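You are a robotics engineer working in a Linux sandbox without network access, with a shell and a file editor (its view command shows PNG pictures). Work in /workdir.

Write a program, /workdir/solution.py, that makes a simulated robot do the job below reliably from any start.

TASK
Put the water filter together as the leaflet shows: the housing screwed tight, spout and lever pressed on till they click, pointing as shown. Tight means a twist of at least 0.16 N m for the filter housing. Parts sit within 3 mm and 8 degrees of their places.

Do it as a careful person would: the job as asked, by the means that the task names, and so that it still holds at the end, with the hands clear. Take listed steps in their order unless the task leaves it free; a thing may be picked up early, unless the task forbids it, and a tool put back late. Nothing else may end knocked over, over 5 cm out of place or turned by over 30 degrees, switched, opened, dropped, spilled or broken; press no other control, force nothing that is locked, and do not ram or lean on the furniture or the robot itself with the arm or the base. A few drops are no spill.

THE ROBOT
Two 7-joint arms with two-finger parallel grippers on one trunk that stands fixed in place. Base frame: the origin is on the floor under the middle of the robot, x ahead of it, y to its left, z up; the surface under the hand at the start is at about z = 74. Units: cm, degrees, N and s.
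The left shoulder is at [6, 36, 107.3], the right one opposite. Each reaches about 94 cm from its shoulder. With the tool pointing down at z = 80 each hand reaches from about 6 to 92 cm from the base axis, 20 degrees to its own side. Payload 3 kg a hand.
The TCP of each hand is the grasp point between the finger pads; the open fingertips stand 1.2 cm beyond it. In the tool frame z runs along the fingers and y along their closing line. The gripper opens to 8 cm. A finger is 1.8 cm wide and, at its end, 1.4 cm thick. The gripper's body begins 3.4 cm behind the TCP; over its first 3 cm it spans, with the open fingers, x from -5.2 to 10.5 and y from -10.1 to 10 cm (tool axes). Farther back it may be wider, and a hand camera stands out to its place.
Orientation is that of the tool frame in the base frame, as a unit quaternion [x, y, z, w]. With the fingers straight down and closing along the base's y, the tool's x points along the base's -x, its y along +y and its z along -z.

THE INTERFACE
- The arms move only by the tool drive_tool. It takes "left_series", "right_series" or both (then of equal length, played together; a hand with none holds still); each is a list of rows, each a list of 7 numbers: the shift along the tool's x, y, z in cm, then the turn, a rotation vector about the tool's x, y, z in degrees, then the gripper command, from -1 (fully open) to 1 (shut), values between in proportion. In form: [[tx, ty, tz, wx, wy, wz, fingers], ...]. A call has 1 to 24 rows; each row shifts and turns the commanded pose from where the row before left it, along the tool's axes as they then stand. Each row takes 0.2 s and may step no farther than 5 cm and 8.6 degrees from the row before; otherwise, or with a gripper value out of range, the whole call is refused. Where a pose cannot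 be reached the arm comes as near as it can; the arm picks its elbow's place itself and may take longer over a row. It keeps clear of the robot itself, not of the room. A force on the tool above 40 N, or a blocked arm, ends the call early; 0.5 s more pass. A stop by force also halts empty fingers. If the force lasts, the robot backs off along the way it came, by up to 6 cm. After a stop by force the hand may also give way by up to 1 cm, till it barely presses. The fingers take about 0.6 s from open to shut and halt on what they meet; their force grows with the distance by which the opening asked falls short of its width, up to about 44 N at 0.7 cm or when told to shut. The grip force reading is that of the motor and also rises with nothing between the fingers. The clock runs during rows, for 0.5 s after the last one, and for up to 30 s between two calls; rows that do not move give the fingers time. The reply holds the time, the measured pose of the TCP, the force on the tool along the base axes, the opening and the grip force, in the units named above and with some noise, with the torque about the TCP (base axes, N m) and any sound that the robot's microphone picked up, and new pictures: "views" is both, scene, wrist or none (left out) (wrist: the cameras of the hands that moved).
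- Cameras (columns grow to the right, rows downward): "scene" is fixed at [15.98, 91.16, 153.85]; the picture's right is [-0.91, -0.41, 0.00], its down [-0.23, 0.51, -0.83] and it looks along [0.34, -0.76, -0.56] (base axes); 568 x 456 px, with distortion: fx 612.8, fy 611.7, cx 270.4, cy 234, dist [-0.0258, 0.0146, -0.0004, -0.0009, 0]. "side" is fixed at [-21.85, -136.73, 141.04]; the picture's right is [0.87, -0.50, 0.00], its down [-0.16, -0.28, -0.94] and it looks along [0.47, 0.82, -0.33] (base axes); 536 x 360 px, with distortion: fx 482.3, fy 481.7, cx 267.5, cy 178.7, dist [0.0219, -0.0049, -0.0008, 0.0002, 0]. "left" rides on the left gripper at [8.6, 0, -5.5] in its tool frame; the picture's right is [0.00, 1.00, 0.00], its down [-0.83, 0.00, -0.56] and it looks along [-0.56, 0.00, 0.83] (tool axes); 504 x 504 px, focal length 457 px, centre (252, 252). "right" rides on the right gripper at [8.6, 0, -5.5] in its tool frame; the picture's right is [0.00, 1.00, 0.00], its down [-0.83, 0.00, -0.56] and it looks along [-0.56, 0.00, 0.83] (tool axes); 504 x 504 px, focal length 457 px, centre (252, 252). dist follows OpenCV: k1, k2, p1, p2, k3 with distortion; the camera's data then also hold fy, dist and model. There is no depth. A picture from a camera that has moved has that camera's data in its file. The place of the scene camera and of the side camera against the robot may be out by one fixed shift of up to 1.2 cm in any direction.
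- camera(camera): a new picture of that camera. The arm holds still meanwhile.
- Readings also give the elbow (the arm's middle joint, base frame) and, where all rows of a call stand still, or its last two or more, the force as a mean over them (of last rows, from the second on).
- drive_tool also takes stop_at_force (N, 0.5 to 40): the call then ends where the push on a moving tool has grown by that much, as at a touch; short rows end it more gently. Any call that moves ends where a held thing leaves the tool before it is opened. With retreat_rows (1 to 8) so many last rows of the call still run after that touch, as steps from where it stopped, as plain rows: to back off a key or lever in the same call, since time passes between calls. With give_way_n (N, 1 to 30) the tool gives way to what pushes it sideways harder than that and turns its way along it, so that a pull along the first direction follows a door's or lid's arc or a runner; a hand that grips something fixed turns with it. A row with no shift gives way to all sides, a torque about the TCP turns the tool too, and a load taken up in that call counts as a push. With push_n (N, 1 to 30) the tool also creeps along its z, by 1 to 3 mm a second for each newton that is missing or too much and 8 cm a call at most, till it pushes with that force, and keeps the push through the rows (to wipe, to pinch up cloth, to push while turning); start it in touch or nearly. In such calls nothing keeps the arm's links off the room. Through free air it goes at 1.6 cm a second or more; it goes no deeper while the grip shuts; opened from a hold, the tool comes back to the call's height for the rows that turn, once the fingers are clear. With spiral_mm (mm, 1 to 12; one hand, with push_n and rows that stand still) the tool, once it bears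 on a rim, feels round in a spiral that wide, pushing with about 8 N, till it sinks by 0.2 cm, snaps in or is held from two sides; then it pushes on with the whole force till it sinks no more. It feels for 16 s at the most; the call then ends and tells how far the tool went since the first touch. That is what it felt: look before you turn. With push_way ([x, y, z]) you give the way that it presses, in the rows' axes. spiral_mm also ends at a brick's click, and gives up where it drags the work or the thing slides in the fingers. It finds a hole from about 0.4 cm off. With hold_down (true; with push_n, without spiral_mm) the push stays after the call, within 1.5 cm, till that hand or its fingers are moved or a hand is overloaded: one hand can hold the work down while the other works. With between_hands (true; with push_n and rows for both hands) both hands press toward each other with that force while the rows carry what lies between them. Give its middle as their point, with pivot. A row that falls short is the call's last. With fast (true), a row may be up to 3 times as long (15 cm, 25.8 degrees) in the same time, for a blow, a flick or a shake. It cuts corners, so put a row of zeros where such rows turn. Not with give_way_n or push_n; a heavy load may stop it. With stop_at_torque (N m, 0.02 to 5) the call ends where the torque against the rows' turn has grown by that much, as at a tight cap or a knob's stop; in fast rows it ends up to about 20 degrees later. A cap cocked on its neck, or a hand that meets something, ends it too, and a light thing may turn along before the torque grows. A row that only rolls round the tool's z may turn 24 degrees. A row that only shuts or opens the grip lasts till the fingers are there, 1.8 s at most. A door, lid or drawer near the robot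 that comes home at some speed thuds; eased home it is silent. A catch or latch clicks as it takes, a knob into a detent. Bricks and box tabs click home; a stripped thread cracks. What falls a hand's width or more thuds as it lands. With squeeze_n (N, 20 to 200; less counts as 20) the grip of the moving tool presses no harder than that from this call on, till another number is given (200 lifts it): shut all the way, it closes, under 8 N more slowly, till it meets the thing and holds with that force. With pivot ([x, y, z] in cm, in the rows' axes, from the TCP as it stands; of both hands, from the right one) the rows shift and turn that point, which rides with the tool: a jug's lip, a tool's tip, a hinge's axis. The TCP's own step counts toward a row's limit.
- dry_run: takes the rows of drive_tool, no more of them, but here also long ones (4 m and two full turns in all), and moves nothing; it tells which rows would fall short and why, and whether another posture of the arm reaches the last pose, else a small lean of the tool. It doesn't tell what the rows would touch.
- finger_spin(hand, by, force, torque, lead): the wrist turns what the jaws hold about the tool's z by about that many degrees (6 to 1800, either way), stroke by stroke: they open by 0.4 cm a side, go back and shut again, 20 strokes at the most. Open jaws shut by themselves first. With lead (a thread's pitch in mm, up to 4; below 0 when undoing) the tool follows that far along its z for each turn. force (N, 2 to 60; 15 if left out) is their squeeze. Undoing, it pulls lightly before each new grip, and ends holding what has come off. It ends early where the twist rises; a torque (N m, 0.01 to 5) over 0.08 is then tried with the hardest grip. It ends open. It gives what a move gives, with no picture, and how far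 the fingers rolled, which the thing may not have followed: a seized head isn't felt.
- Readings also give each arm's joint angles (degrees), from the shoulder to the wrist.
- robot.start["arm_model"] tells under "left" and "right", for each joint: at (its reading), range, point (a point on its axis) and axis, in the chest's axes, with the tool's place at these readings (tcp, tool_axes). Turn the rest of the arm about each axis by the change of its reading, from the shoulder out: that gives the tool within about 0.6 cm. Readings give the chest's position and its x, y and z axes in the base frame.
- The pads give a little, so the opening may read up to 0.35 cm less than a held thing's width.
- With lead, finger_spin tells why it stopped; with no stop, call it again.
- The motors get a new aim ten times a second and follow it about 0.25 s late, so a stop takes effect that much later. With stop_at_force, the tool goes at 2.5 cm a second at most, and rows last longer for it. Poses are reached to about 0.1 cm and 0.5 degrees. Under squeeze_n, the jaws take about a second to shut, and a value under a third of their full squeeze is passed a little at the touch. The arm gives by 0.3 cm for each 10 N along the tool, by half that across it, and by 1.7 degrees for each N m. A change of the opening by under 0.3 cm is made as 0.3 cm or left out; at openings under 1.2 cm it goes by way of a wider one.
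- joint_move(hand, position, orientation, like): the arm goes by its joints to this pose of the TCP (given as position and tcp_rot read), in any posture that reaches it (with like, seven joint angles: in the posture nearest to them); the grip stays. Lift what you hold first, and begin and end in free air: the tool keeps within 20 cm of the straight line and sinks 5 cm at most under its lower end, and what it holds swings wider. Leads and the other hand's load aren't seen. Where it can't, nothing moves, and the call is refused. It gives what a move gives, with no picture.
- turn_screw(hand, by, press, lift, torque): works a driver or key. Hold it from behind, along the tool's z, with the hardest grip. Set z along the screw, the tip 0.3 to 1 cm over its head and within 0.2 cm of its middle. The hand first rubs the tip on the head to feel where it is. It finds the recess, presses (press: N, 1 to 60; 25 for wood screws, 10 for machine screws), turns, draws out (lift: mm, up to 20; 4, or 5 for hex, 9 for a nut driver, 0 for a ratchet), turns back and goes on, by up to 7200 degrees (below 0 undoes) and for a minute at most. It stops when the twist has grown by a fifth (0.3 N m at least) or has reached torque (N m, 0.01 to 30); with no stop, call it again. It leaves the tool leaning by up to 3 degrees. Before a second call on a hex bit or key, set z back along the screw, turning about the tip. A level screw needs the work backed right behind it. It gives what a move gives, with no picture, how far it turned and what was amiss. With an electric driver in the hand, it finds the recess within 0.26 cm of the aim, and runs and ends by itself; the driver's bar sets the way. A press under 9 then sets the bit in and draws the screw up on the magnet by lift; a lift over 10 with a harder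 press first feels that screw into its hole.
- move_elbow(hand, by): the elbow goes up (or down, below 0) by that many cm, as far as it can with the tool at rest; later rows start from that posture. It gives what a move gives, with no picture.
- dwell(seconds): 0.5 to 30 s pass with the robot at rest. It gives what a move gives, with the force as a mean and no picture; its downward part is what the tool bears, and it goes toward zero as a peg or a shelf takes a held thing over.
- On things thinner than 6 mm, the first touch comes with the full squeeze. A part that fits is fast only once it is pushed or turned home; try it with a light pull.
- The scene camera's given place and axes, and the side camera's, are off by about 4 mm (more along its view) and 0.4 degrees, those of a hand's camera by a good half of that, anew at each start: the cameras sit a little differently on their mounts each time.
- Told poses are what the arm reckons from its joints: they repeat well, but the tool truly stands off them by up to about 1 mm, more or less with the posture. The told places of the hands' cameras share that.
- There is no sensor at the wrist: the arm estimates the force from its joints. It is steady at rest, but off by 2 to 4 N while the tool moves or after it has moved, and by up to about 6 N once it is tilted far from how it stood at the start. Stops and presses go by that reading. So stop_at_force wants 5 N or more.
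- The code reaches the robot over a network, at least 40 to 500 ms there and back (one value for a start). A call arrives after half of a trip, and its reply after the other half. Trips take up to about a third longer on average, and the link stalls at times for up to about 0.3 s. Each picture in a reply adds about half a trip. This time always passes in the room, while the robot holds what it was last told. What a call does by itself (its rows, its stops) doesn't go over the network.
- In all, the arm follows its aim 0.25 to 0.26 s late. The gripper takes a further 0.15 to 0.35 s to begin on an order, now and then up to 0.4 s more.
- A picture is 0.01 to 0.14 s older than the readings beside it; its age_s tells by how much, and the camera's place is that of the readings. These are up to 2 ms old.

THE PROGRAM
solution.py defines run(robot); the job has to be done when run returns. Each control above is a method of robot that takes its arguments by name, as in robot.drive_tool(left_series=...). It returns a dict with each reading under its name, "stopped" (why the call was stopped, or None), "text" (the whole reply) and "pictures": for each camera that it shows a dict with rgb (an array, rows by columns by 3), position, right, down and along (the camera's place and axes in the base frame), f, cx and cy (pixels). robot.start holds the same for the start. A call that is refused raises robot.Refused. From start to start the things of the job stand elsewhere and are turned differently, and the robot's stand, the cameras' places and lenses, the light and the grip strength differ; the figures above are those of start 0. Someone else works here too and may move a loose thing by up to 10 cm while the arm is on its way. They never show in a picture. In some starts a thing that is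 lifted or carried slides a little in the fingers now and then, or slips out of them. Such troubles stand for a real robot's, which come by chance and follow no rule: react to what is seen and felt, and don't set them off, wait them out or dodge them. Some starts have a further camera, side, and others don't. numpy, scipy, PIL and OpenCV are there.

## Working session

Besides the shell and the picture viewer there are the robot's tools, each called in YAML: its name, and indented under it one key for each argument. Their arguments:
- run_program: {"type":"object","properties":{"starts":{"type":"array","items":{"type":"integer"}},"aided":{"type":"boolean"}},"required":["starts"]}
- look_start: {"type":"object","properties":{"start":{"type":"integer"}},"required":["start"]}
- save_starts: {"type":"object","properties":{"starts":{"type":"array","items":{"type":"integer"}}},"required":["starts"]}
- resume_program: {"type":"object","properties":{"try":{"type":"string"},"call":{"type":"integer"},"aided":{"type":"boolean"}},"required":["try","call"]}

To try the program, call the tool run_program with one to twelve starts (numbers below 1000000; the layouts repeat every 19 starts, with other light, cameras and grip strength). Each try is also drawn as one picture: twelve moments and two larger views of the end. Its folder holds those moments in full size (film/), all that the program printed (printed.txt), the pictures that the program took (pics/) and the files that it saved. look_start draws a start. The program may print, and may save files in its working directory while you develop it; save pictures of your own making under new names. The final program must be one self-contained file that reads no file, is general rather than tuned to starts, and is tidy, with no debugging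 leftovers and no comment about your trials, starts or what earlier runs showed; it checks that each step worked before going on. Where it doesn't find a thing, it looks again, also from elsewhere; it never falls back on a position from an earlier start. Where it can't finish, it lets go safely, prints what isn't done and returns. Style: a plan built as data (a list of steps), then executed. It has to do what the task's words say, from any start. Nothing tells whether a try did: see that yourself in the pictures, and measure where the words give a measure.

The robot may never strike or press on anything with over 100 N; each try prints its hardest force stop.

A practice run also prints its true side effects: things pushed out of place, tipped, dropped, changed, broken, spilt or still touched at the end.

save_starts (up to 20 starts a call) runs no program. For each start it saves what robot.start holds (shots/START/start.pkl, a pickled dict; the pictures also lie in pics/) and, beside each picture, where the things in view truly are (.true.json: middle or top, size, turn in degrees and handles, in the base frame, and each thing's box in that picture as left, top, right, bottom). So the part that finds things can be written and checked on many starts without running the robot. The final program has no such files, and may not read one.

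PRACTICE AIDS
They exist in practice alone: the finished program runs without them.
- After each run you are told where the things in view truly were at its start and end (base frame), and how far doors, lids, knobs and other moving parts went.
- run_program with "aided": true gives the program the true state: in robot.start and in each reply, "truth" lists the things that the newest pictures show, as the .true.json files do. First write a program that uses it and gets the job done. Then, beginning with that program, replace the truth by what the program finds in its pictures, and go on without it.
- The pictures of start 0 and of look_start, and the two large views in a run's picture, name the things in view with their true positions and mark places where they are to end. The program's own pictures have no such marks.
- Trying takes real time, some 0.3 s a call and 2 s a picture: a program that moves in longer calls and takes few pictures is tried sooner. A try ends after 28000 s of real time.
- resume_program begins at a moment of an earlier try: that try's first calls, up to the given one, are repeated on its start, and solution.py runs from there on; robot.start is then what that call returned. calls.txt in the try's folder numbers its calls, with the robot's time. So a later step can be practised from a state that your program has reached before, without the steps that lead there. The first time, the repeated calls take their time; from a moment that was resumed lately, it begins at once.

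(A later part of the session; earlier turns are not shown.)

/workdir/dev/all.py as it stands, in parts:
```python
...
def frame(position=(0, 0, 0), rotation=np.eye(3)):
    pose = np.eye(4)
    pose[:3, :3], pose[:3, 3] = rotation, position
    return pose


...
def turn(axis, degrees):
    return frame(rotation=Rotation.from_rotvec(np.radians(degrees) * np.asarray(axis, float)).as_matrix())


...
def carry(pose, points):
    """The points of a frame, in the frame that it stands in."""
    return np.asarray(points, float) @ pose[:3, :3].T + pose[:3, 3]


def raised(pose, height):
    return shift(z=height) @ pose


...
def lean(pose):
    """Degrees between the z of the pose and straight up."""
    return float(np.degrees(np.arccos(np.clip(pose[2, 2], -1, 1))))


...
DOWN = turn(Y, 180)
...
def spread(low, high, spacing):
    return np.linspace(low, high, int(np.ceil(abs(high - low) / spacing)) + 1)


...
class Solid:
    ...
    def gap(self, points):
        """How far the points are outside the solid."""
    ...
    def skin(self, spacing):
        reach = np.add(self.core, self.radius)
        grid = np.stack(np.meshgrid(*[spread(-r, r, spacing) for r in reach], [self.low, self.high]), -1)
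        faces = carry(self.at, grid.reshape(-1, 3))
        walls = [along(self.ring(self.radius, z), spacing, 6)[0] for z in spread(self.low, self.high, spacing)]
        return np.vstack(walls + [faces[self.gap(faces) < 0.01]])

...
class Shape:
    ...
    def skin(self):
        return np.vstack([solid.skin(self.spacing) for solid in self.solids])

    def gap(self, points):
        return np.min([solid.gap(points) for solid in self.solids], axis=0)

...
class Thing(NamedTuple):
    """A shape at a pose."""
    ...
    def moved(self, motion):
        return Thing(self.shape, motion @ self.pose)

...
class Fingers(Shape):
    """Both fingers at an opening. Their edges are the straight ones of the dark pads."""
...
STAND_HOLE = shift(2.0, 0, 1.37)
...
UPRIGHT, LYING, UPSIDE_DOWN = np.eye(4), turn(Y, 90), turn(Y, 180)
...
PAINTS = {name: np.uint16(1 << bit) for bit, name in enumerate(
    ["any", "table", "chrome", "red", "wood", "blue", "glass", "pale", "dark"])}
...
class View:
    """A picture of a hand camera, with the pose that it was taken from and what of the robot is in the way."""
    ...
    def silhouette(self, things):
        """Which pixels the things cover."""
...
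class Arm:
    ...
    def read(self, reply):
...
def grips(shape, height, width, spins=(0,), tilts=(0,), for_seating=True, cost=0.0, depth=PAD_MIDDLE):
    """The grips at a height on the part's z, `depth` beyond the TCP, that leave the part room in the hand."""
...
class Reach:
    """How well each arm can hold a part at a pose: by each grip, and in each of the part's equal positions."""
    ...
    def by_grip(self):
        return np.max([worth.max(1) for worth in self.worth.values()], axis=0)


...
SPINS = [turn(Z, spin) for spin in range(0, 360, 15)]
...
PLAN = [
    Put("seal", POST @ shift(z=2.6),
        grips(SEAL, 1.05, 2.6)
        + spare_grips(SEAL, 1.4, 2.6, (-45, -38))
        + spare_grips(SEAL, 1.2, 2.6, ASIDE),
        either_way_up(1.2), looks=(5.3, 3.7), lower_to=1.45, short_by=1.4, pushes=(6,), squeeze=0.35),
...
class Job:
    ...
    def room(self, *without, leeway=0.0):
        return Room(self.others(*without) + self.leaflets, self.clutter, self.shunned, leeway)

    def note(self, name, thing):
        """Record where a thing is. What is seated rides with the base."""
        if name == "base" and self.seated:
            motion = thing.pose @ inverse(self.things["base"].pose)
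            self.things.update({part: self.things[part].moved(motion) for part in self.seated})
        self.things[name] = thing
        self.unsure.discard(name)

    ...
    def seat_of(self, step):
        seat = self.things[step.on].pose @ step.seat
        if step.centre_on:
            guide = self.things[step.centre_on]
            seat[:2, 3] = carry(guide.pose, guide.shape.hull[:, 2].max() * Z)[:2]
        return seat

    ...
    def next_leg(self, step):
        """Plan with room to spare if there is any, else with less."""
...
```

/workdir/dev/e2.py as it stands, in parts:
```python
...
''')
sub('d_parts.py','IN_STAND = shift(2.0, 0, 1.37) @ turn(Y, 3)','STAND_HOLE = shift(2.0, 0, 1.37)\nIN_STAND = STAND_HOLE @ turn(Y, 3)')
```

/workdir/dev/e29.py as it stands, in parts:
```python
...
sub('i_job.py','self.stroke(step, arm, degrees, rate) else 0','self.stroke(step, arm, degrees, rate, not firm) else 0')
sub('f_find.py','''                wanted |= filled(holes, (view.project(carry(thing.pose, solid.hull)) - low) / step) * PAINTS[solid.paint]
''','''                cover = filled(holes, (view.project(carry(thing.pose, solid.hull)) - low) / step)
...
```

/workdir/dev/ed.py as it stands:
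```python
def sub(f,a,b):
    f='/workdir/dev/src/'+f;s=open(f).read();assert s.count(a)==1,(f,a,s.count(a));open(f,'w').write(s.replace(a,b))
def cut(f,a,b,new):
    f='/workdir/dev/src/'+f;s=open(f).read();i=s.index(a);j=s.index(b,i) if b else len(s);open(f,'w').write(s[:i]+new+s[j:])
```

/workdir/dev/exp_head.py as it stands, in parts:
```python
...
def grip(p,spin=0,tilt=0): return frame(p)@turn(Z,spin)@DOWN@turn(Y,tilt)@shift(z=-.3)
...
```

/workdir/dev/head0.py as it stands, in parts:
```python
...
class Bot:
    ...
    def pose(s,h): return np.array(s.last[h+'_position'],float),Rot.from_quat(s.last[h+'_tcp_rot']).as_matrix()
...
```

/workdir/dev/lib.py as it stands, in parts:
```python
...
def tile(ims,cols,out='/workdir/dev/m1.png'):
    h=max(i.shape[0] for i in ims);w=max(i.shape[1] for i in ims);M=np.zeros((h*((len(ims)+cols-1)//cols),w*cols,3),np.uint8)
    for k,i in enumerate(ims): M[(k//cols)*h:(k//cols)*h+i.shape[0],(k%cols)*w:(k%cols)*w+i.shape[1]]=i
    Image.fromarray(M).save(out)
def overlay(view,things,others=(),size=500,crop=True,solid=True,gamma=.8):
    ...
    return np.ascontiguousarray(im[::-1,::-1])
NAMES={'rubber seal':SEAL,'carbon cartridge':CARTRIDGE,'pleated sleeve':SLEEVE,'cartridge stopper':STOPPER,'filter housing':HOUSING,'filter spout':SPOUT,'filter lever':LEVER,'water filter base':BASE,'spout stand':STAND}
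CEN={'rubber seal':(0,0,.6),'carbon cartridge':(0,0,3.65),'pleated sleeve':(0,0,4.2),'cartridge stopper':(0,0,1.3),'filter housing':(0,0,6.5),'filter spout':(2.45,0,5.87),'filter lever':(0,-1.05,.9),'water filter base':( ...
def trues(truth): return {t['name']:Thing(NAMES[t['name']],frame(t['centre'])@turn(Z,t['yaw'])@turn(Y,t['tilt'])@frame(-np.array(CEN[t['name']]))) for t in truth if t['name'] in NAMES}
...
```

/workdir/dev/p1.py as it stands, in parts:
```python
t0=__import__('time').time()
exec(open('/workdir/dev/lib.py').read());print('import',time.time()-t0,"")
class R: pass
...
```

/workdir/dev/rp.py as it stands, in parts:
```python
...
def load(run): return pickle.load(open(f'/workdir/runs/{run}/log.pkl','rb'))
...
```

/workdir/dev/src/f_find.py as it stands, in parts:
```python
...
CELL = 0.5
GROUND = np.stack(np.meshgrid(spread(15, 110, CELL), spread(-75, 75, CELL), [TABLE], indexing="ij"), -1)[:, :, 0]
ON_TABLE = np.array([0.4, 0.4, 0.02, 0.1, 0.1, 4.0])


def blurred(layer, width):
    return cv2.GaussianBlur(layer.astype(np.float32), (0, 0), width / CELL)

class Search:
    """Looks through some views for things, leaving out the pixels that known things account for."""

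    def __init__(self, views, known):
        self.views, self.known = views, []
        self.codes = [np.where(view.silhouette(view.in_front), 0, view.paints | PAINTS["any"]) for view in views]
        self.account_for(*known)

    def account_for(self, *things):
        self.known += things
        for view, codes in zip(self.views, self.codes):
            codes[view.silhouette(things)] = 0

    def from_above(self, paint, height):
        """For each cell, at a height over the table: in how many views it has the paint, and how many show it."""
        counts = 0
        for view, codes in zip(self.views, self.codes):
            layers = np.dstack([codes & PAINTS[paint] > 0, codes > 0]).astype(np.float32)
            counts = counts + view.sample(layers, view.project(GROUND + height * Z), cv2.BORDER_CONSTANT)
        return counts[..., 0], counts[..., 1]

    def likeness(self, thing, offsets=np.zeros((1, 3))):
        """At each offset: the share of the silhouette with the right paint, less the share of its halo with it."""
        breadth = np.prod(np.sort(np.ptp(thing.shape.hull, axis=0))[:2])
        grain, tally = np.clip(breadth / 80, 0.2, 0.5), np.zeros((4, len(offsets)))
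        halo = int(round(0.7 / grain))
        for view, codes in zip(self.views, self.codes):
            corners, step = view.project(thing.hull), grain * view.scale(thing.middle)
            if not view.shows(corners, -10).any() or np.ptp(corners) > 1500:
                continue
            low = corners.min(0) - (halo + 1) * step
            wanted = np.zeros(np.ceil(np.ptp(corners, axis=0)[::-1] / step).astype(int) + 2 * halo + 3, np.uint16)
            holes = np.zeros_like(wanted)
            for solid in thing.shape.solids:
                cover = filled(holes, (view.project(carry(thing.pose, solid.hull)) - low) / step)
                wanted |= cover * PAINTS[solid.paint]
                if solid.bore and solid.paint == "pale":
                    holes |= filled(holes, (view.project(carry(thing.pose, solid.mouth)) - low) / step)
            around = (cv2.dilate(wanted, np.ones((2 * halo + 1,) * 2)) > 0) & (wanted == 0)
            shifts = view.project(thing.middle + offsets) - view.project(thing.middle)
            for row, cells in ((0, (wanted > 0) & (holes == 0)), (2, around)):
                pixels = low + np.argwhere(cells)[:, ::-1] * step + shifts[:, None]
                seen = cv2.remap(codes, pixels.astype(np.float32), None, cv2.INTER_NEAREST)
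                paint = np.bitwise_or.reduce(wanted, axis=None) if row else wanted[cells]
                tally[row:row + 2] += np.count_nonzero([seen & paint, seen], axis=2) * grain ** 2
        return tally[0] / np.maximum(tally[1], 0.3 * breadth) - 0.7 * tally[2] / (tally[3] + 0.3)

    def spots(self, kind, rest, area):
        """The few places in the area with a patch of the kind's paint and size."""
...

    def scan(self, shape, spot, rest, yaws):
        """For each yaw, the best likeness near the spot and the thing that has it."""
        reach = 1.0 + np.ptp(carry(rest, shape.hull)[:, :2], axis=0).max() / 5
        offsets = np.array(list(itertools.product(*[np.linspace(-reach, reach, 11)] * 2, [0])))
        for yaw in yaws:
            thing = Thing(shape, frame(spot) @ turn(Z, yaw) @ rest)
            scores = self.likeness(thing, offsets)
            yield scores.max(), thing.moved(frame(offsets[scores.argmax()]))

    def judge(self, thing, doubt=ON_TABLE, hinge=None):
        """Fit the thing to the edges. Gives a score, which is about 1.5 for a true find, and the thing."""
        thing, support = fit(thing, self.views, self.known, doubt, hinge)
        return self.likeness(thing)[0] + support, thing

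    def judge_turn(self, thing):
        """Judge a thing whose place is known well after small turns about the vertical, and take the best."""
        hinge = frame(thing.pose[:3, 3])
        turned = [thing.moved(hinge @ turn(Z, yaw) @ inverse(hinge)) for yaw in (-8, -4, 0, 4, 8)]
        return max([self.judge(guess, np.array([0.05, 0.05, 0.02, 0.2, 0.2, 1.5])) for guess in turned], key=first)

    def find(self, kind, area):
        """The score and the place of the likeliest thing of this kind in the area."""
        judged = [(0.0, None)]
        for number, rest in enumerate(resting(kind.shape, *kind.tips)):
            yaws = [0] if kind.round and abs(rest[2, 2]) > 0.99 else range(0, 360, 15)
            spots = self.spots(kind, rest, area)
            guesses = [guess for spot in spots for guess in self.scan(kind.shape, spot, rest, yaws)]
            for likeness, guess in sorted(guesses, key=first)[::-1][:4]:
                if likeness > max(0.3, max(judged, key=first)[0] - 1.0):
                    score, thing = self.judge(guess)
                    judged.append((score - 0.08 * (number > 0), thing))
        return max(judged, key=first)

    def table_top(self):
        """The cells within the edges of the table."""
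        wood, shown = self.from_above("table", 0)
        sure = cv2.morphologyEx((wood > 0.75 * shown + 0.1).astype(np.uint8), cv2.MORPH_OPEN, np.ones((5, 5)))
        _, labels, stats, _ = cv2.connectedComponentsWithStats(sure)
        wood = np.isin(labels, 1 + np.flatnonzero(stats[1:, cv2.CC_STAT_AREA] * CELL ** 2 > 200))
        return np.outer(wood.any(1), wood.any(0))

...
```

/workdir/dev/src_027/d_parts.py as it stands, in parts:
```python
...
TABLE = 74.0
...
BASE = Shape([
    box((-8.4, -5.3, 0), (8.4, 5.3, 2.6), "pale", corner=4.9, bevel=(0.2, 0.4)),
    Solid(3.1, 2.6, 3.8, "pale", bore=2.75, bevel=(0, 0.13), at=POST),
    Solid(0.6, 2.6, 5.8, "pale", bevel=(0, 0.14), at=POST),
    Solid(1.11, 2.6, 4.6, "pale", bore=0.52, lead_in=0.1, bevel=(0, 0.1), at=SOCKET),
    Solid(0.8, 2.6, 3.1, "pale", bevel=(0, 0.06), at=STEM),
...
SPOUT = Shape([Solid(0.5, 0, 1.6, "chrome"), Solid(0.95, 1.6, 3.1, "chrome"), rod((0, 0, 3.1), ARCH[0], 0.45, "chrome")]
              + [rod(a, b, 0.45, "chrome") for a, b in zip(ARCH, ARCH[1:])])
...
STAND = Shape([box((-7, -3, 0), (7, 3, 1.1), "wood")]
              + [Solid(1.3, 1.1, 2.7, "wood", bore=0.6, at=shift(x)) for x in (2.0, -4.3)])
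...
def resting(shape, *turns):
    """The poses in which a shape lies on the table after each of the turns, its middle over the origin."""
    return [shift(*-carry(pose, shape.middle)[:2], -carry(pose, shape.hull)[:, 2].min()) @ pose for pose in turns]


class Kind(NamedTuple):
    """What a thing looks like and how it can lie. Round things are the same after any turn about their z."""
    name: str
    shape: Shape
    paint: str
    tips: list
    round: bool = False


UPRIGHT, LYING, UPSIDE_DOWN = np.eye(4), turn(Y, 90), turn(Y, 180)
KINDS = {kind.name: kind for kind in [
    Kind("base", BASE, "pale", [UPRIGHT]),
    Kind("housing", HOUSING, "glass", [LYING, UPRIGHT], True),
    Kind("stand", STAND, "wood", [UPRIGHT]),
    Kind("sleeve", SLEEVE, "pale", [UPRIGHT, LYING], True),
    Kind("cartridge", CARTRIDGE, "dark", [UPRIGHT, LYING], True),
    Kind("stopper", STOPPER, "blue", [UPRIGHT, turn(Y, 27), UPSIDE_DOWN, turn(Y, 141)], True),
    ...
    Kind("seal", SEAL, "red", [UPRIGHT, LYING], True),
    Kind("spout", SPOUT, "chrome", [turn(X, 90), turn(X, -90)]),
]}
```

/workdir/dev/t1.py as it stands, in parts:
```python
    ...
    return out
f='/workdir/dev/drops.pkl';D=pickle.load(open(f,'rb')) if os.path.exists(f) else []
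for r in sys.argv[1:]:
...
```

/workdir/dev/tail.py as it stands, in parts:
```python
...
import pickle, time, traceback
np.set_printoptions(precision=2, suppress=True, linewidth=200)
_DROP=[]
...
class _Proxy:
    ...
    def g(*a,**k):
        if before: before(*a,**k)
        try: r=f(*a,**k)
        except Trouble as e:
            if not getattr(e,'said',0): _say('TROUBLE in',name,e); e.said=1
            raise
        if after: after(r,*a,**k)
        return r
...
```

```bash
cd /workdir/dev; cat > e31.py <<'E'
from ed import *
sub('f_find.py','''        self.known += things
        for view, codes in zip(self.views, self.codes):
            codes[view.silhouette(things)] = 0
''','''        """Leave out the pixels of the things, except for strong colours that must be of something lying on them."""
        self.known += things
        for (view, codes), thing in itertools.product(zip(self.views, self.codes), things):
            codes[view.silhouette([thing])] &= PAINTS["red"] | PAINTS["blue"] if thing.shape in TRAYS else 0
''')
sub('f_find.py','''            layers = np.dstack([codes & PAINTS[paint] > 0, codes > 0]).astype(np.float32)
''','''            layers = np.dstack([codes & PAINTS[paint] > 0, codes & (PAINTS[paint] | PAINTS["any"]) > 0]).astype(np.float32)
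''')
cut('f_find.py','            layers = np.dstack([codes','            counts = counts +','''            layers = np.float32(np.dstack([codes & PAINTS[paint], codes & (PAINTS[paint] | PAINTS["any"])]) > 0)
''')
sub('f_find.py','np.count_nonzero([seen & paint, seen], axis=2)','np.count_nonzero([seen & paint, seen & (paint | PAINTS["any"])], axis=2)')
sub('f_find.py','tally[row:row + 2] += np.count_nonzero([seen & paint, seen & (paint | PAINTS["any"])], axis=2) * grain ** 2','''counts = np.count_nonzero([seen & paint, seen & (paint | PAINTS["any"])], axis=2)
                tally[row:row + 2] += counts * grain ** 2''')
sub('f_find.py','''ON_TABLE = np.array([0.4, 0.4, 0.02, 0.1, 0.1, 4.0])
''','''ON_TABLE = np.array([0.4, 0.4, 0.02, 0.1, 0.1, 4.0])
TUMBLED = np.array([0.4, 0.4, 0.15, 2.0, 2.0, 4.0])
TRAYS = (BASE, STAND)
''')
sub('f_find.py','''class Search:''','''def settled(thing, trays):
    """The thing as it comes to rest on the table and on the trays under it."""
    middle, points = thing.middle, thing.skin
    columns = np.repeat(points[:, None], 40, axis=1)
    columns[..., 2] = TABLE + np.linspace(0, 3.9, 40)
    inside = np.any([tray.gap(columns) < 0.02 for tray in trays] + [columns[..., 2] == TABLE], axis=0)
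    lifts = (columns[..., 2] * inside).max(1) - points[:, 2]
    slopes = np.array(list(itertools.product(np.linspace(-0.4, 0.4, 33), repeat=2)))
    rises = (lifts - slopes @ (points - middle)[:, :2].T).max(1)
    best = np.argmin(rises + 0.05 * np.linalg.norm(slopes, axis=1))
    tip = turn(np.cross([*slopes[best], 0], Z), np.degrees(1))
    return thing.moved(frame(middle + rises[best] * Z) @ tip @ frame(-middle))


class Search:''')
cut('f_find.py','    def scan(','    def judge(','''    def scan(self, kind, spot, rest, yaws):
        """For each yaw, the best likeness near the spot and the thing that has it."""
        size = np.ptp(carry(rest, kind.shape.hull)[:, :2], axis=0).max()
        steps = spread(-size / 2.5, size / 2.5, 0.5) if kind.thin else np.linspace(-1, 1, 11) * (1 + size / 5)
        offsets = np.array(list(itertools.product(steps, steps, [0])))
        for yaw in yaws:
            thing = Thing(kind.shape, frame(spot) @ turn(Z, yaw) @ rest)
            scores = self.likeness(thing, offsets)
            yield scores.max(), thing.moved(frame(offsets[scores.argmax()]))

''')
sub('f_find.py','''    def judge_turn(''','''    def judge_at_rest(self, thing):
        """Judge a thing that lies on the table, or wholly or partly on a tray."""
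        trays = [other for other in self.known if other.shape in TRAYS and other.gap(thing.skin).min() < 0.5]
        judged = self.judge(thing)
        for _ in range(2 if trays or thing.shape is SPOUT else 0):
            score, thing = self.judge(settled(thing, trays), TUMBLED)
            judged = max(judged, (score - 0.05, thing), key=first)
        return judged

    def judge_turn(''')
sub('f_find.py','self.scan(kind.shape, spot, rest, yaws)','self.scan(kind, spot, rest, yaws)')
sub('f_find.py','score, thing = self.judge(guess)','score, thing = self.judge_at_rest(guess)')
sub('d_parts.py','''    round: bool = False
''','''    round: bool = False
    thin: bool = False
''')
sub('d_parts.py','[turn(X, 90), turn(X, -90)]),','[turn(X, 90), turn(X, -90)], thin=True),')
E
python e31.py; cat > t2.py <<'E'
exec(open('/workdir/dev/lib.py').read())
D=pickle.load(open('drops.pkl','rb'));ims=[]
N={'seal':'rubber seal','cartridge':'carbon cartridge','sleeve':'pleated sleeve','stopper':'cartridge stopper','housing':'filter housing','spout':'filter spout','lever':'filter lever'}
part=sys.argv[1]
for d in D:
    t=d['truth'][N[part]]
    if d.get('part',part)!=part or part=='spout' and t['tilt']<20: continue
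    V=[View(dict(rgb=v['rgb'],f=v['f'],cx=v['c'][0]+.5,cy=v['c'][1]+.5),v['pose'],[Thing(Fingers(v['w']),v['aim'])]) for v in d['views']]
    T=trues(d['truth'].values());S=Search(V,[x for k,x in T.items() if k!=N[part] and d['truth'][k]['tilt']<8])
    near=(np.hypot(GROUND[...,0]-t['centre'][0],GROUND[...,1]-t['centre'][1])<25)&S.table_top()
    t0=time.time();k=KINDS[part];sp=S.spots(k,resting(k.shape,k.tips[0])[0],near)
    s,th=S.find(k,near)
    print(d['run'],d['k'],t['centre'],t['tilt'],'spots',[np.hypot(*(p-t['centre'])[:2]).round(1).item() for p in sp],round(s,2),th and (carry(th.pose,CEN[N[part]])-t['centre'],round(lean(th.pose)),round(S.likeness(th)[0],2)),round(time.time()-t0,1))
    if th: ims+=[overlay(v,[th],S.known,400) for v in V]
if ims: tile(ims,4)
E
python t2.py spout
```

```text
032_start69 194 [38.4, -25.4, 75.6] 102 spots [22.9, 19.8] 0.98 (array([ 16.291, -13.99 ,  -0.65 ]), 90, np.float64(0.55)) 5.0
027_start62 195 [61.2, -20.9, 74.8] 93 spots [20.3, 10.3] 0.97 (array([ -6.573, -19.231,   0.15 ]), 90, np.float64(0.45)) 4.4
```

```bash
cd /workdir/dev; cat > t3.py <<'E'
exec(open('/workdir/dev/lib.py').read())
D=pickle.load(open('drops.pkl','rb'));ims=[]
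for d in D:
    t=d['truth']['filter spout']
    if t['tilt']<20: continue
    V=[View(dict(rgb=v['rgb'],f=v['f'],cx=v['c'][0]+.5,cy=v['c'][1]+.5),v['pose'],[Thing(Fingers(v['w']),v['aim'])]) for v in d['views']]
    T=trues(d['truth'].values());S=Search(V,[x for k,x in T.items() if k!='filter spout' and d['truth'][k]['tilt']<8])
    for v,c in zip(V,S.codes):
        ims.append(v.rgb[::-1,::-1]);im=np.dstack([(c&PAINTS['chrome']>0)*255,(c&PAINTS['any']>0)*70,(c&PAINTS['chrome']>0)*255]).astype(np.uint8);ims.append(im[::-1,::-1])
tile(ims,4)
E
python t3.py
```

```text
(no output)
```

View /workdir/dev/m1.png

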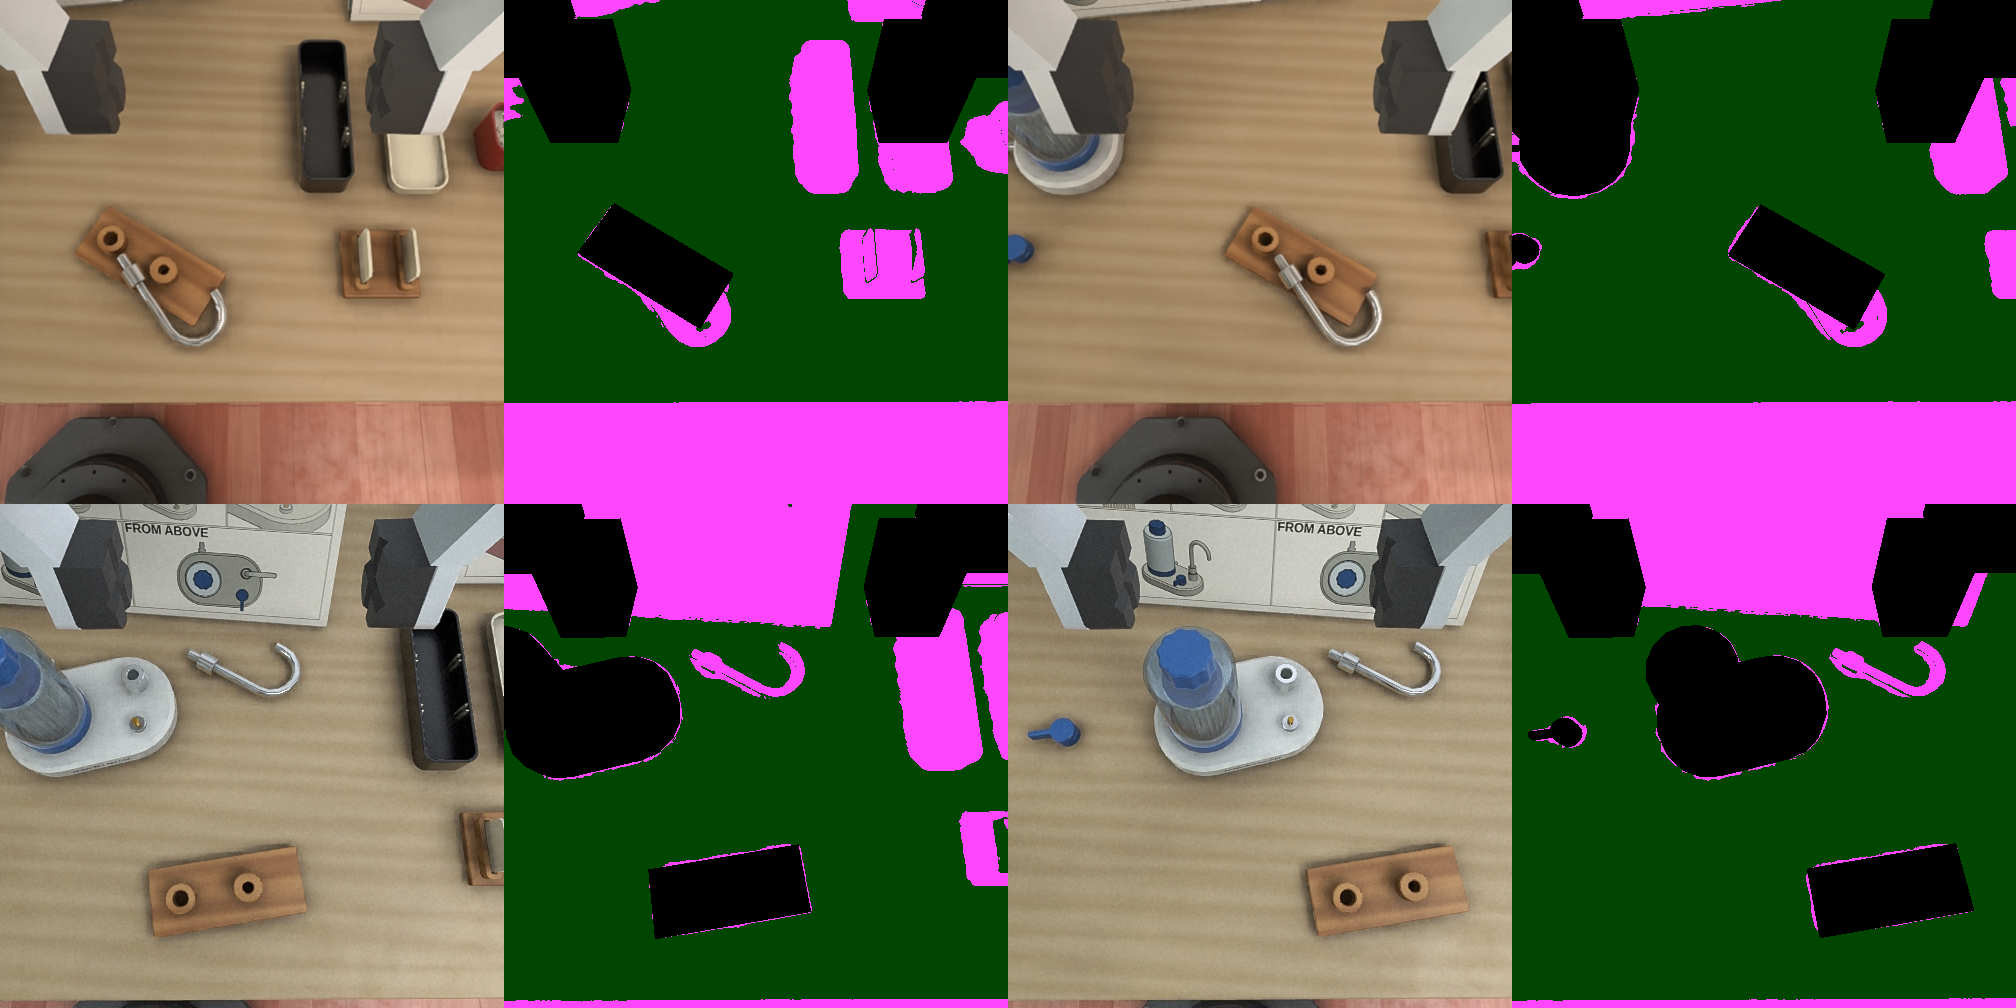

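```bash
cd /workdir/dev; cat > e32.py <<'E'
from ed import *
sub('f_find.py','''TRAYS = (BASE, STAND)
''','''TRAYS = {BASE: PAINTS["red"] | PAINTS["blue"], STAND: PAINTS["red"] | PAINTS["blue"] | PAINTS["pale"]}
''')
sub('f_find.py','''PAINTS["red"] | PAINTS["blue"] if thing.shape in TRAYS else 0''','TRAYS.get(thing.shape, 0)')
sub('f_find.py','except for strong colours that must be of something lying on them.','except for paints that must be of something that lies on them.')
cut('f_find.py','    def scan(','    def judge(','''    def patches(self, kind, rest, area):
        """For each spot and yaw, the best likeness near the spot and the thing that has it."""
        reach = 1.0 + np.ptp(carry(rest, kind.shape.hull)[:, :2], axis=0).max() / 5
        offsets = np.array(list(itertools.product(*[np.linspace(-reach, reach, 11)] * 2, [0])))
        yaws = [0] if kind.round and abs(rest[2, 2]) > 0.99 else range(0, 360, 15)
        for spot, yaw in itertools.product(self.spots(kind, rest, area), yaws):
            thing = Thing(kind.shape, frame(spot) @ turn(Z, yaw) @ rest)
            scores = self.likeness(thing, offsets)
            yield scores.max(), thing.moved(frame(offsets[scores.argmax()]))

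    def streaks(self, kind, rest, area):
        """For each yaw, how well the outline of a thin thing lies on a streak of its paint at best, and the thing."""
        layers = [painted / (shown + 0.1) for painted, shown in (self.from_above(kind.paint, z) for z in (0.6, 1.8))]
        for share, yaw in itertools.product(layers, range(0, 360, 8)):
            thing, outline = Thing(kind.shape, turn(Z, yaw) @ rest), np.zeros((41, 41), np.uint8)
            outline[tuple(np.rint(thing.skin[:, :2] / CELL + 20).astype(int).T)] = 1
            halo = cv2.dilate(outline, np.ones((5, 5))) - outline
            match = cv2.filter2D(share, -1, outline / outline.sum() - halo / halo.sum()) * area
            yield 1.6 * match.max(), thing.moved(frame(GROUND[np.unravel_index(match.argmax(), match.shape)]))

''')
cut('f_find.py','''            yaws = [0] if kind.round and abs(rest[2, 2]) > 0.99 else range(0, 360, 15)
            spots''','''            for likeness, guess in sorted''','''            guesses = (self.streaks if kind.thin else self.patches)(kind, rest, area)
''')
sub('f_find.py','2 if trays or thing.shape is SPOUT else 0','2 if trays or thing.shape is SPOUT else 0')
sub('d_parts.py','Kind("spout", SPOUT, "chrome", [','Kind("spout", SPOUT, "pale", [')
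E
python e32.py; sed -i "s/'spots',\[.*for p in sp\]/sorted([(round(a,2),np.hypot(*(b.middle-t['centre'])[:2]).round(1).item()) for r in resting(k.shape,*k.tips) for a,b in (S.streaks if k.thin else S.patches)(k,r,near)])[::-1][:6]/; s/np.set_print//" t2.py; python t2.py spout | sed 's/np.float[0-9]*//g'
```

```text
032_start69 194 [38.4, -25.4, 75.6] 102 [((1.01), 1.3), ((0.98), 1.3), ((0.81), 1.5), ((0.8), 1.5), ((0.78), 1.3), ((0.76), 1.3)] 1.32 (array([ 0.302,  0.275, -0.649]), 90, (0.67)) 4.7
027_start62 195 [61.2, -20.9, 74.8] 93 [((0.97), 0.8), ((0.92), 1.7), ((0.86), 0.8), ((0.84), 1.5), ((0.84), 1.2), ((0.8), 1.7)] 1.39 (array([ 0.019, -0.035, -0.111]), 94, (0.73)) 4.7
```

View /workdir/dev/m1.png

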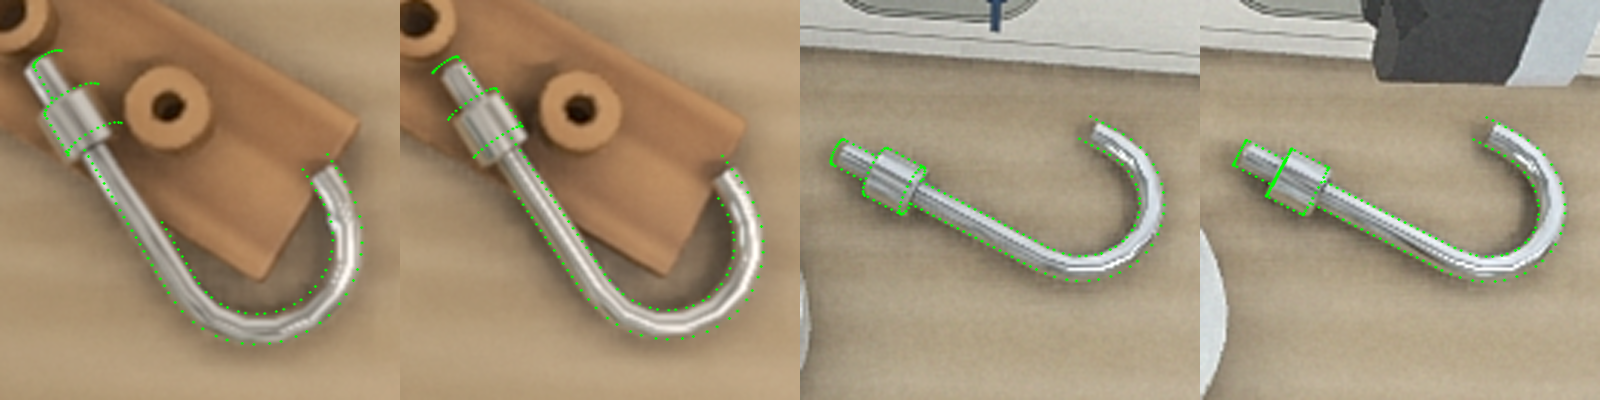

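```bash
cd /workdir/dev; cat > e33.py <<'E'
from ed import *
cut('f_find.py','    columns = np.repeat','    slopes =','''    columns = np.repeat(points[:, None], 40, axis=1)
    columns[..., 2] = TABLE + np.linspace(0, 3.9, 40)
    tops = [np.where(tray.gap(columns) < -0.25, columns[..., 2] + 0.3, TABLE).max(1) for tray in trays]
    lifts = np.max(tops + [np.full(len(points), TABLE)], axis=0) - points[:, 2]
''')
cut('f_find.py','    def judge_at_rest(','    def judge_turn','''    def judge_at_rest(self, thing):
        """Judge a thing that lies on the table, or wholly or partly on a tray."""
        trays = [other for other in self.known if other.shape in TRAYS]
        score, thing = self.judge(thing)
        if any(tray.gap(thing.skin).min() < -0.3 for tray in trays) or thing.shape is SPOUT:
            for _ in range(2):
                score, thing = self.judge(settled(thing, trays), TUMBLED)
        return score, thing

''')
E
python e33.py;  python t2.py spout | sed 's/np.float[0-9]*//g'
```

```text
032_start69 194 [38.4, -25.4, 75.6] 102 [((1.01), 1.3), ((0.98), 1.3), ((0.81), 1.5), ((0.8), 1.5), ((0.78), 1.3), ((0.76), 1.3)] 1.33 (array([ 0.059,  0.193, -0.041]), 104, (0.61)) 5.5
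027_start62 195 [61.2, -20.9, 74.8] 93 [((0.97), 0.8), ((0.92), 1.7), ((0.86), 0.8), ((0.84), 1.5), ((0.84), 1.2), ((0.8), 1.7)] 1.43 (array([ 0.017, -0.029, -0.069]), 95, (0.71)) 5.5
```

View /workdir/dev/m1.png

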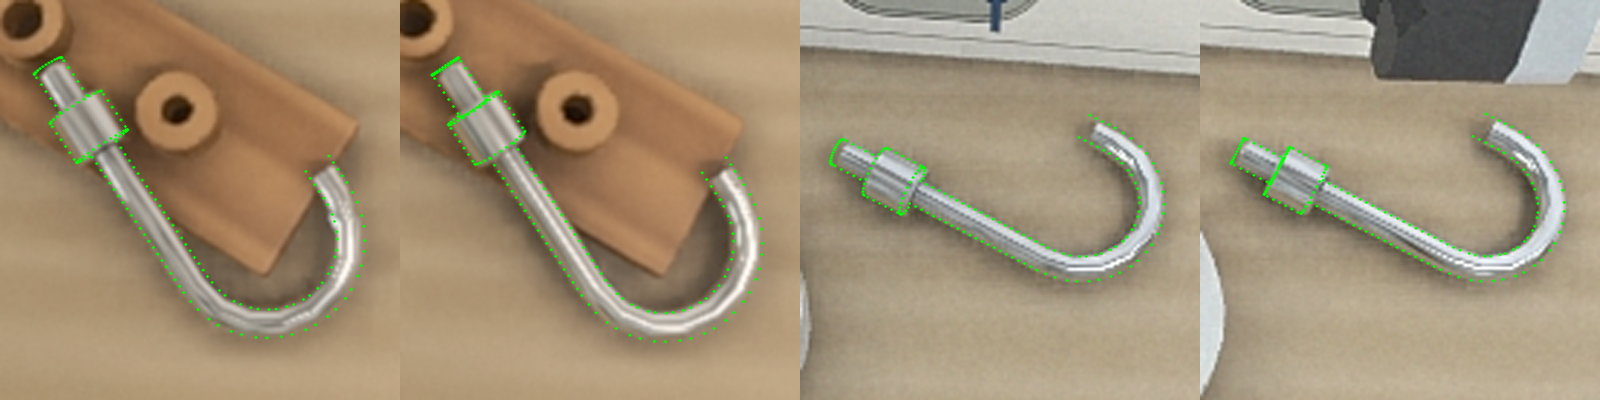

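```bash
cd /workdir/dev; cat > t4.py <<'E'
exec(open('/workdir/dev/lib.py').read())
D=pickle.load(open('drops.pkl','rb'))
class R: pass
N={'seal':'rubber seal','cartridge':'carbon cartridge','sleeve':'pleated sleeve','stopper':'cartridge stopper','housing':'filter housing','spout':'filter spout','lever':'filter lever','base':'water filter base','stand':'spout stand'}
for d in D:
    t=d['truth']['filter spout']
    if t['tilt']<20: continue
    V=[View(dict(rgb=v['rgb'],f=v['f'],cx=v['c'][0]+.5,cy=v['c'][1]+.5),v['pose'],[Thing(Fingers(v['w']),v['aim'])]) for v in d['views']]
    T=trues(d['truth'].values());S=Search(V,[x for k,x in T.items() if k!='filter spout' and d['truth'][k]['tilt']<8])
    s,th=S.find(KINDS['spout'],S.table_top())
    r=R();r.start=pickle.load(open(f'/workdir/shots/0/start.pkl','rb'));J=Job(r);J.survey=lambda *a:None;J.top=S.table_top()
    for n,k in N.items():
        if k in T: J.note(n,T[k])
    J.note('spout',th);st=PLAN[6];t0=time.time()
    rc=Reach(list(J.arms.values()),th.pose,st.equals,st.grips,J.room('spout'));print(rc.by_grip().round(1))
    try: leg=J.next_leg(st);print(leg.worth,leg.arm.side,leg.to_seat,leg.grip.slack,lean(leg.start@leg.grip.tool@DOWN),lean(leg.end@leg.grip.tool@DOWN),time.time()-t0)
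    except Trouble as e: print(e)
E
python t4.py
```

```text
[-inf -inf -inf -inf -inf -inf -inf -inf -inf -inf -inf -inf -inf -inf -inf -inf -inf]
no hand can bring the spout to its seat
[-inf -inf -inf -inf -inf -inf -inf -inf -inf -inf -inf -inf -inf -inf -inf -inf -inf]
no hand can bring the spout to its seat
```

```bash
cd /workdir/dev; cat >> t4.py <<'E'
    for h in (4.2,5.5,7,8.2):
        G=[(s,t,g[0]) for t in (-80,-70,-62,-55,-48,48,55,62,70,80) for s in (90,270) for g in [grips(SPOUT,h,.9,(s,),(t,),depth=.9)] if g]
        gs=[g[2] for g in G];A=list(J.arms.values());room=J.room('spout')
        a=Reach(A,th.pose,[UPRIGHT],gs,room).by_grip();b=Reach(A,J.things['stand'].pose@STAND_HOLE,SPINS,gs,room).by_grip();c=Reach(A,raised(J.seat_of(st),.25),[UPRIGHT],gs,room).by_grip()
        print(h,len(G),[(s,t,round(x,1),round(y,1),round(z,1)) for (s,t,_),x,y,z in zip(G,a.tolist(),b.tolist(),c.tolist()) if np.isfinite(x)])
E
python t4.py | grep -v '^\[-inf'
```

```text
no hand can bring the spout to its seat
4.2 18 []
5.5 20 []
7 20 []
8.2 12 []
no hand can bring the spout to its seat
4.2 18 [(270, -80, 2.7, -inf, -inf), (270, -70, 2.2, -inf, -inf), (270, -62, 2.5, -inf, -inf), (270, -55, 1.8, 2.0, 1.8), (90, 70, 2.6, 2.3, -inf), (90, 80, 3.0, -inf, -inf)]
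5.5 20 [(270, -80, 2.6, -inf, -inf), (270, -62, 2.5, -inf, -inf), (270, -55, 1.6, 3.0, 1.8), (90, 70, 2.5, 3.0, -inf), (90, 80, 3.0, -inf, -inf)]
7 20 [(270, -80, 2.4, -inf, -inf), (270, -70, 2.4, -inf, -inf), (90, 70, 2.4, 3.0, -inf), (90, 80, 3.0, 2.6, -inf)]
8.2 12 [(270, -80, 2.2, -inf, -inf), (90, 80, 3.0, 3.0, -inf)]
```

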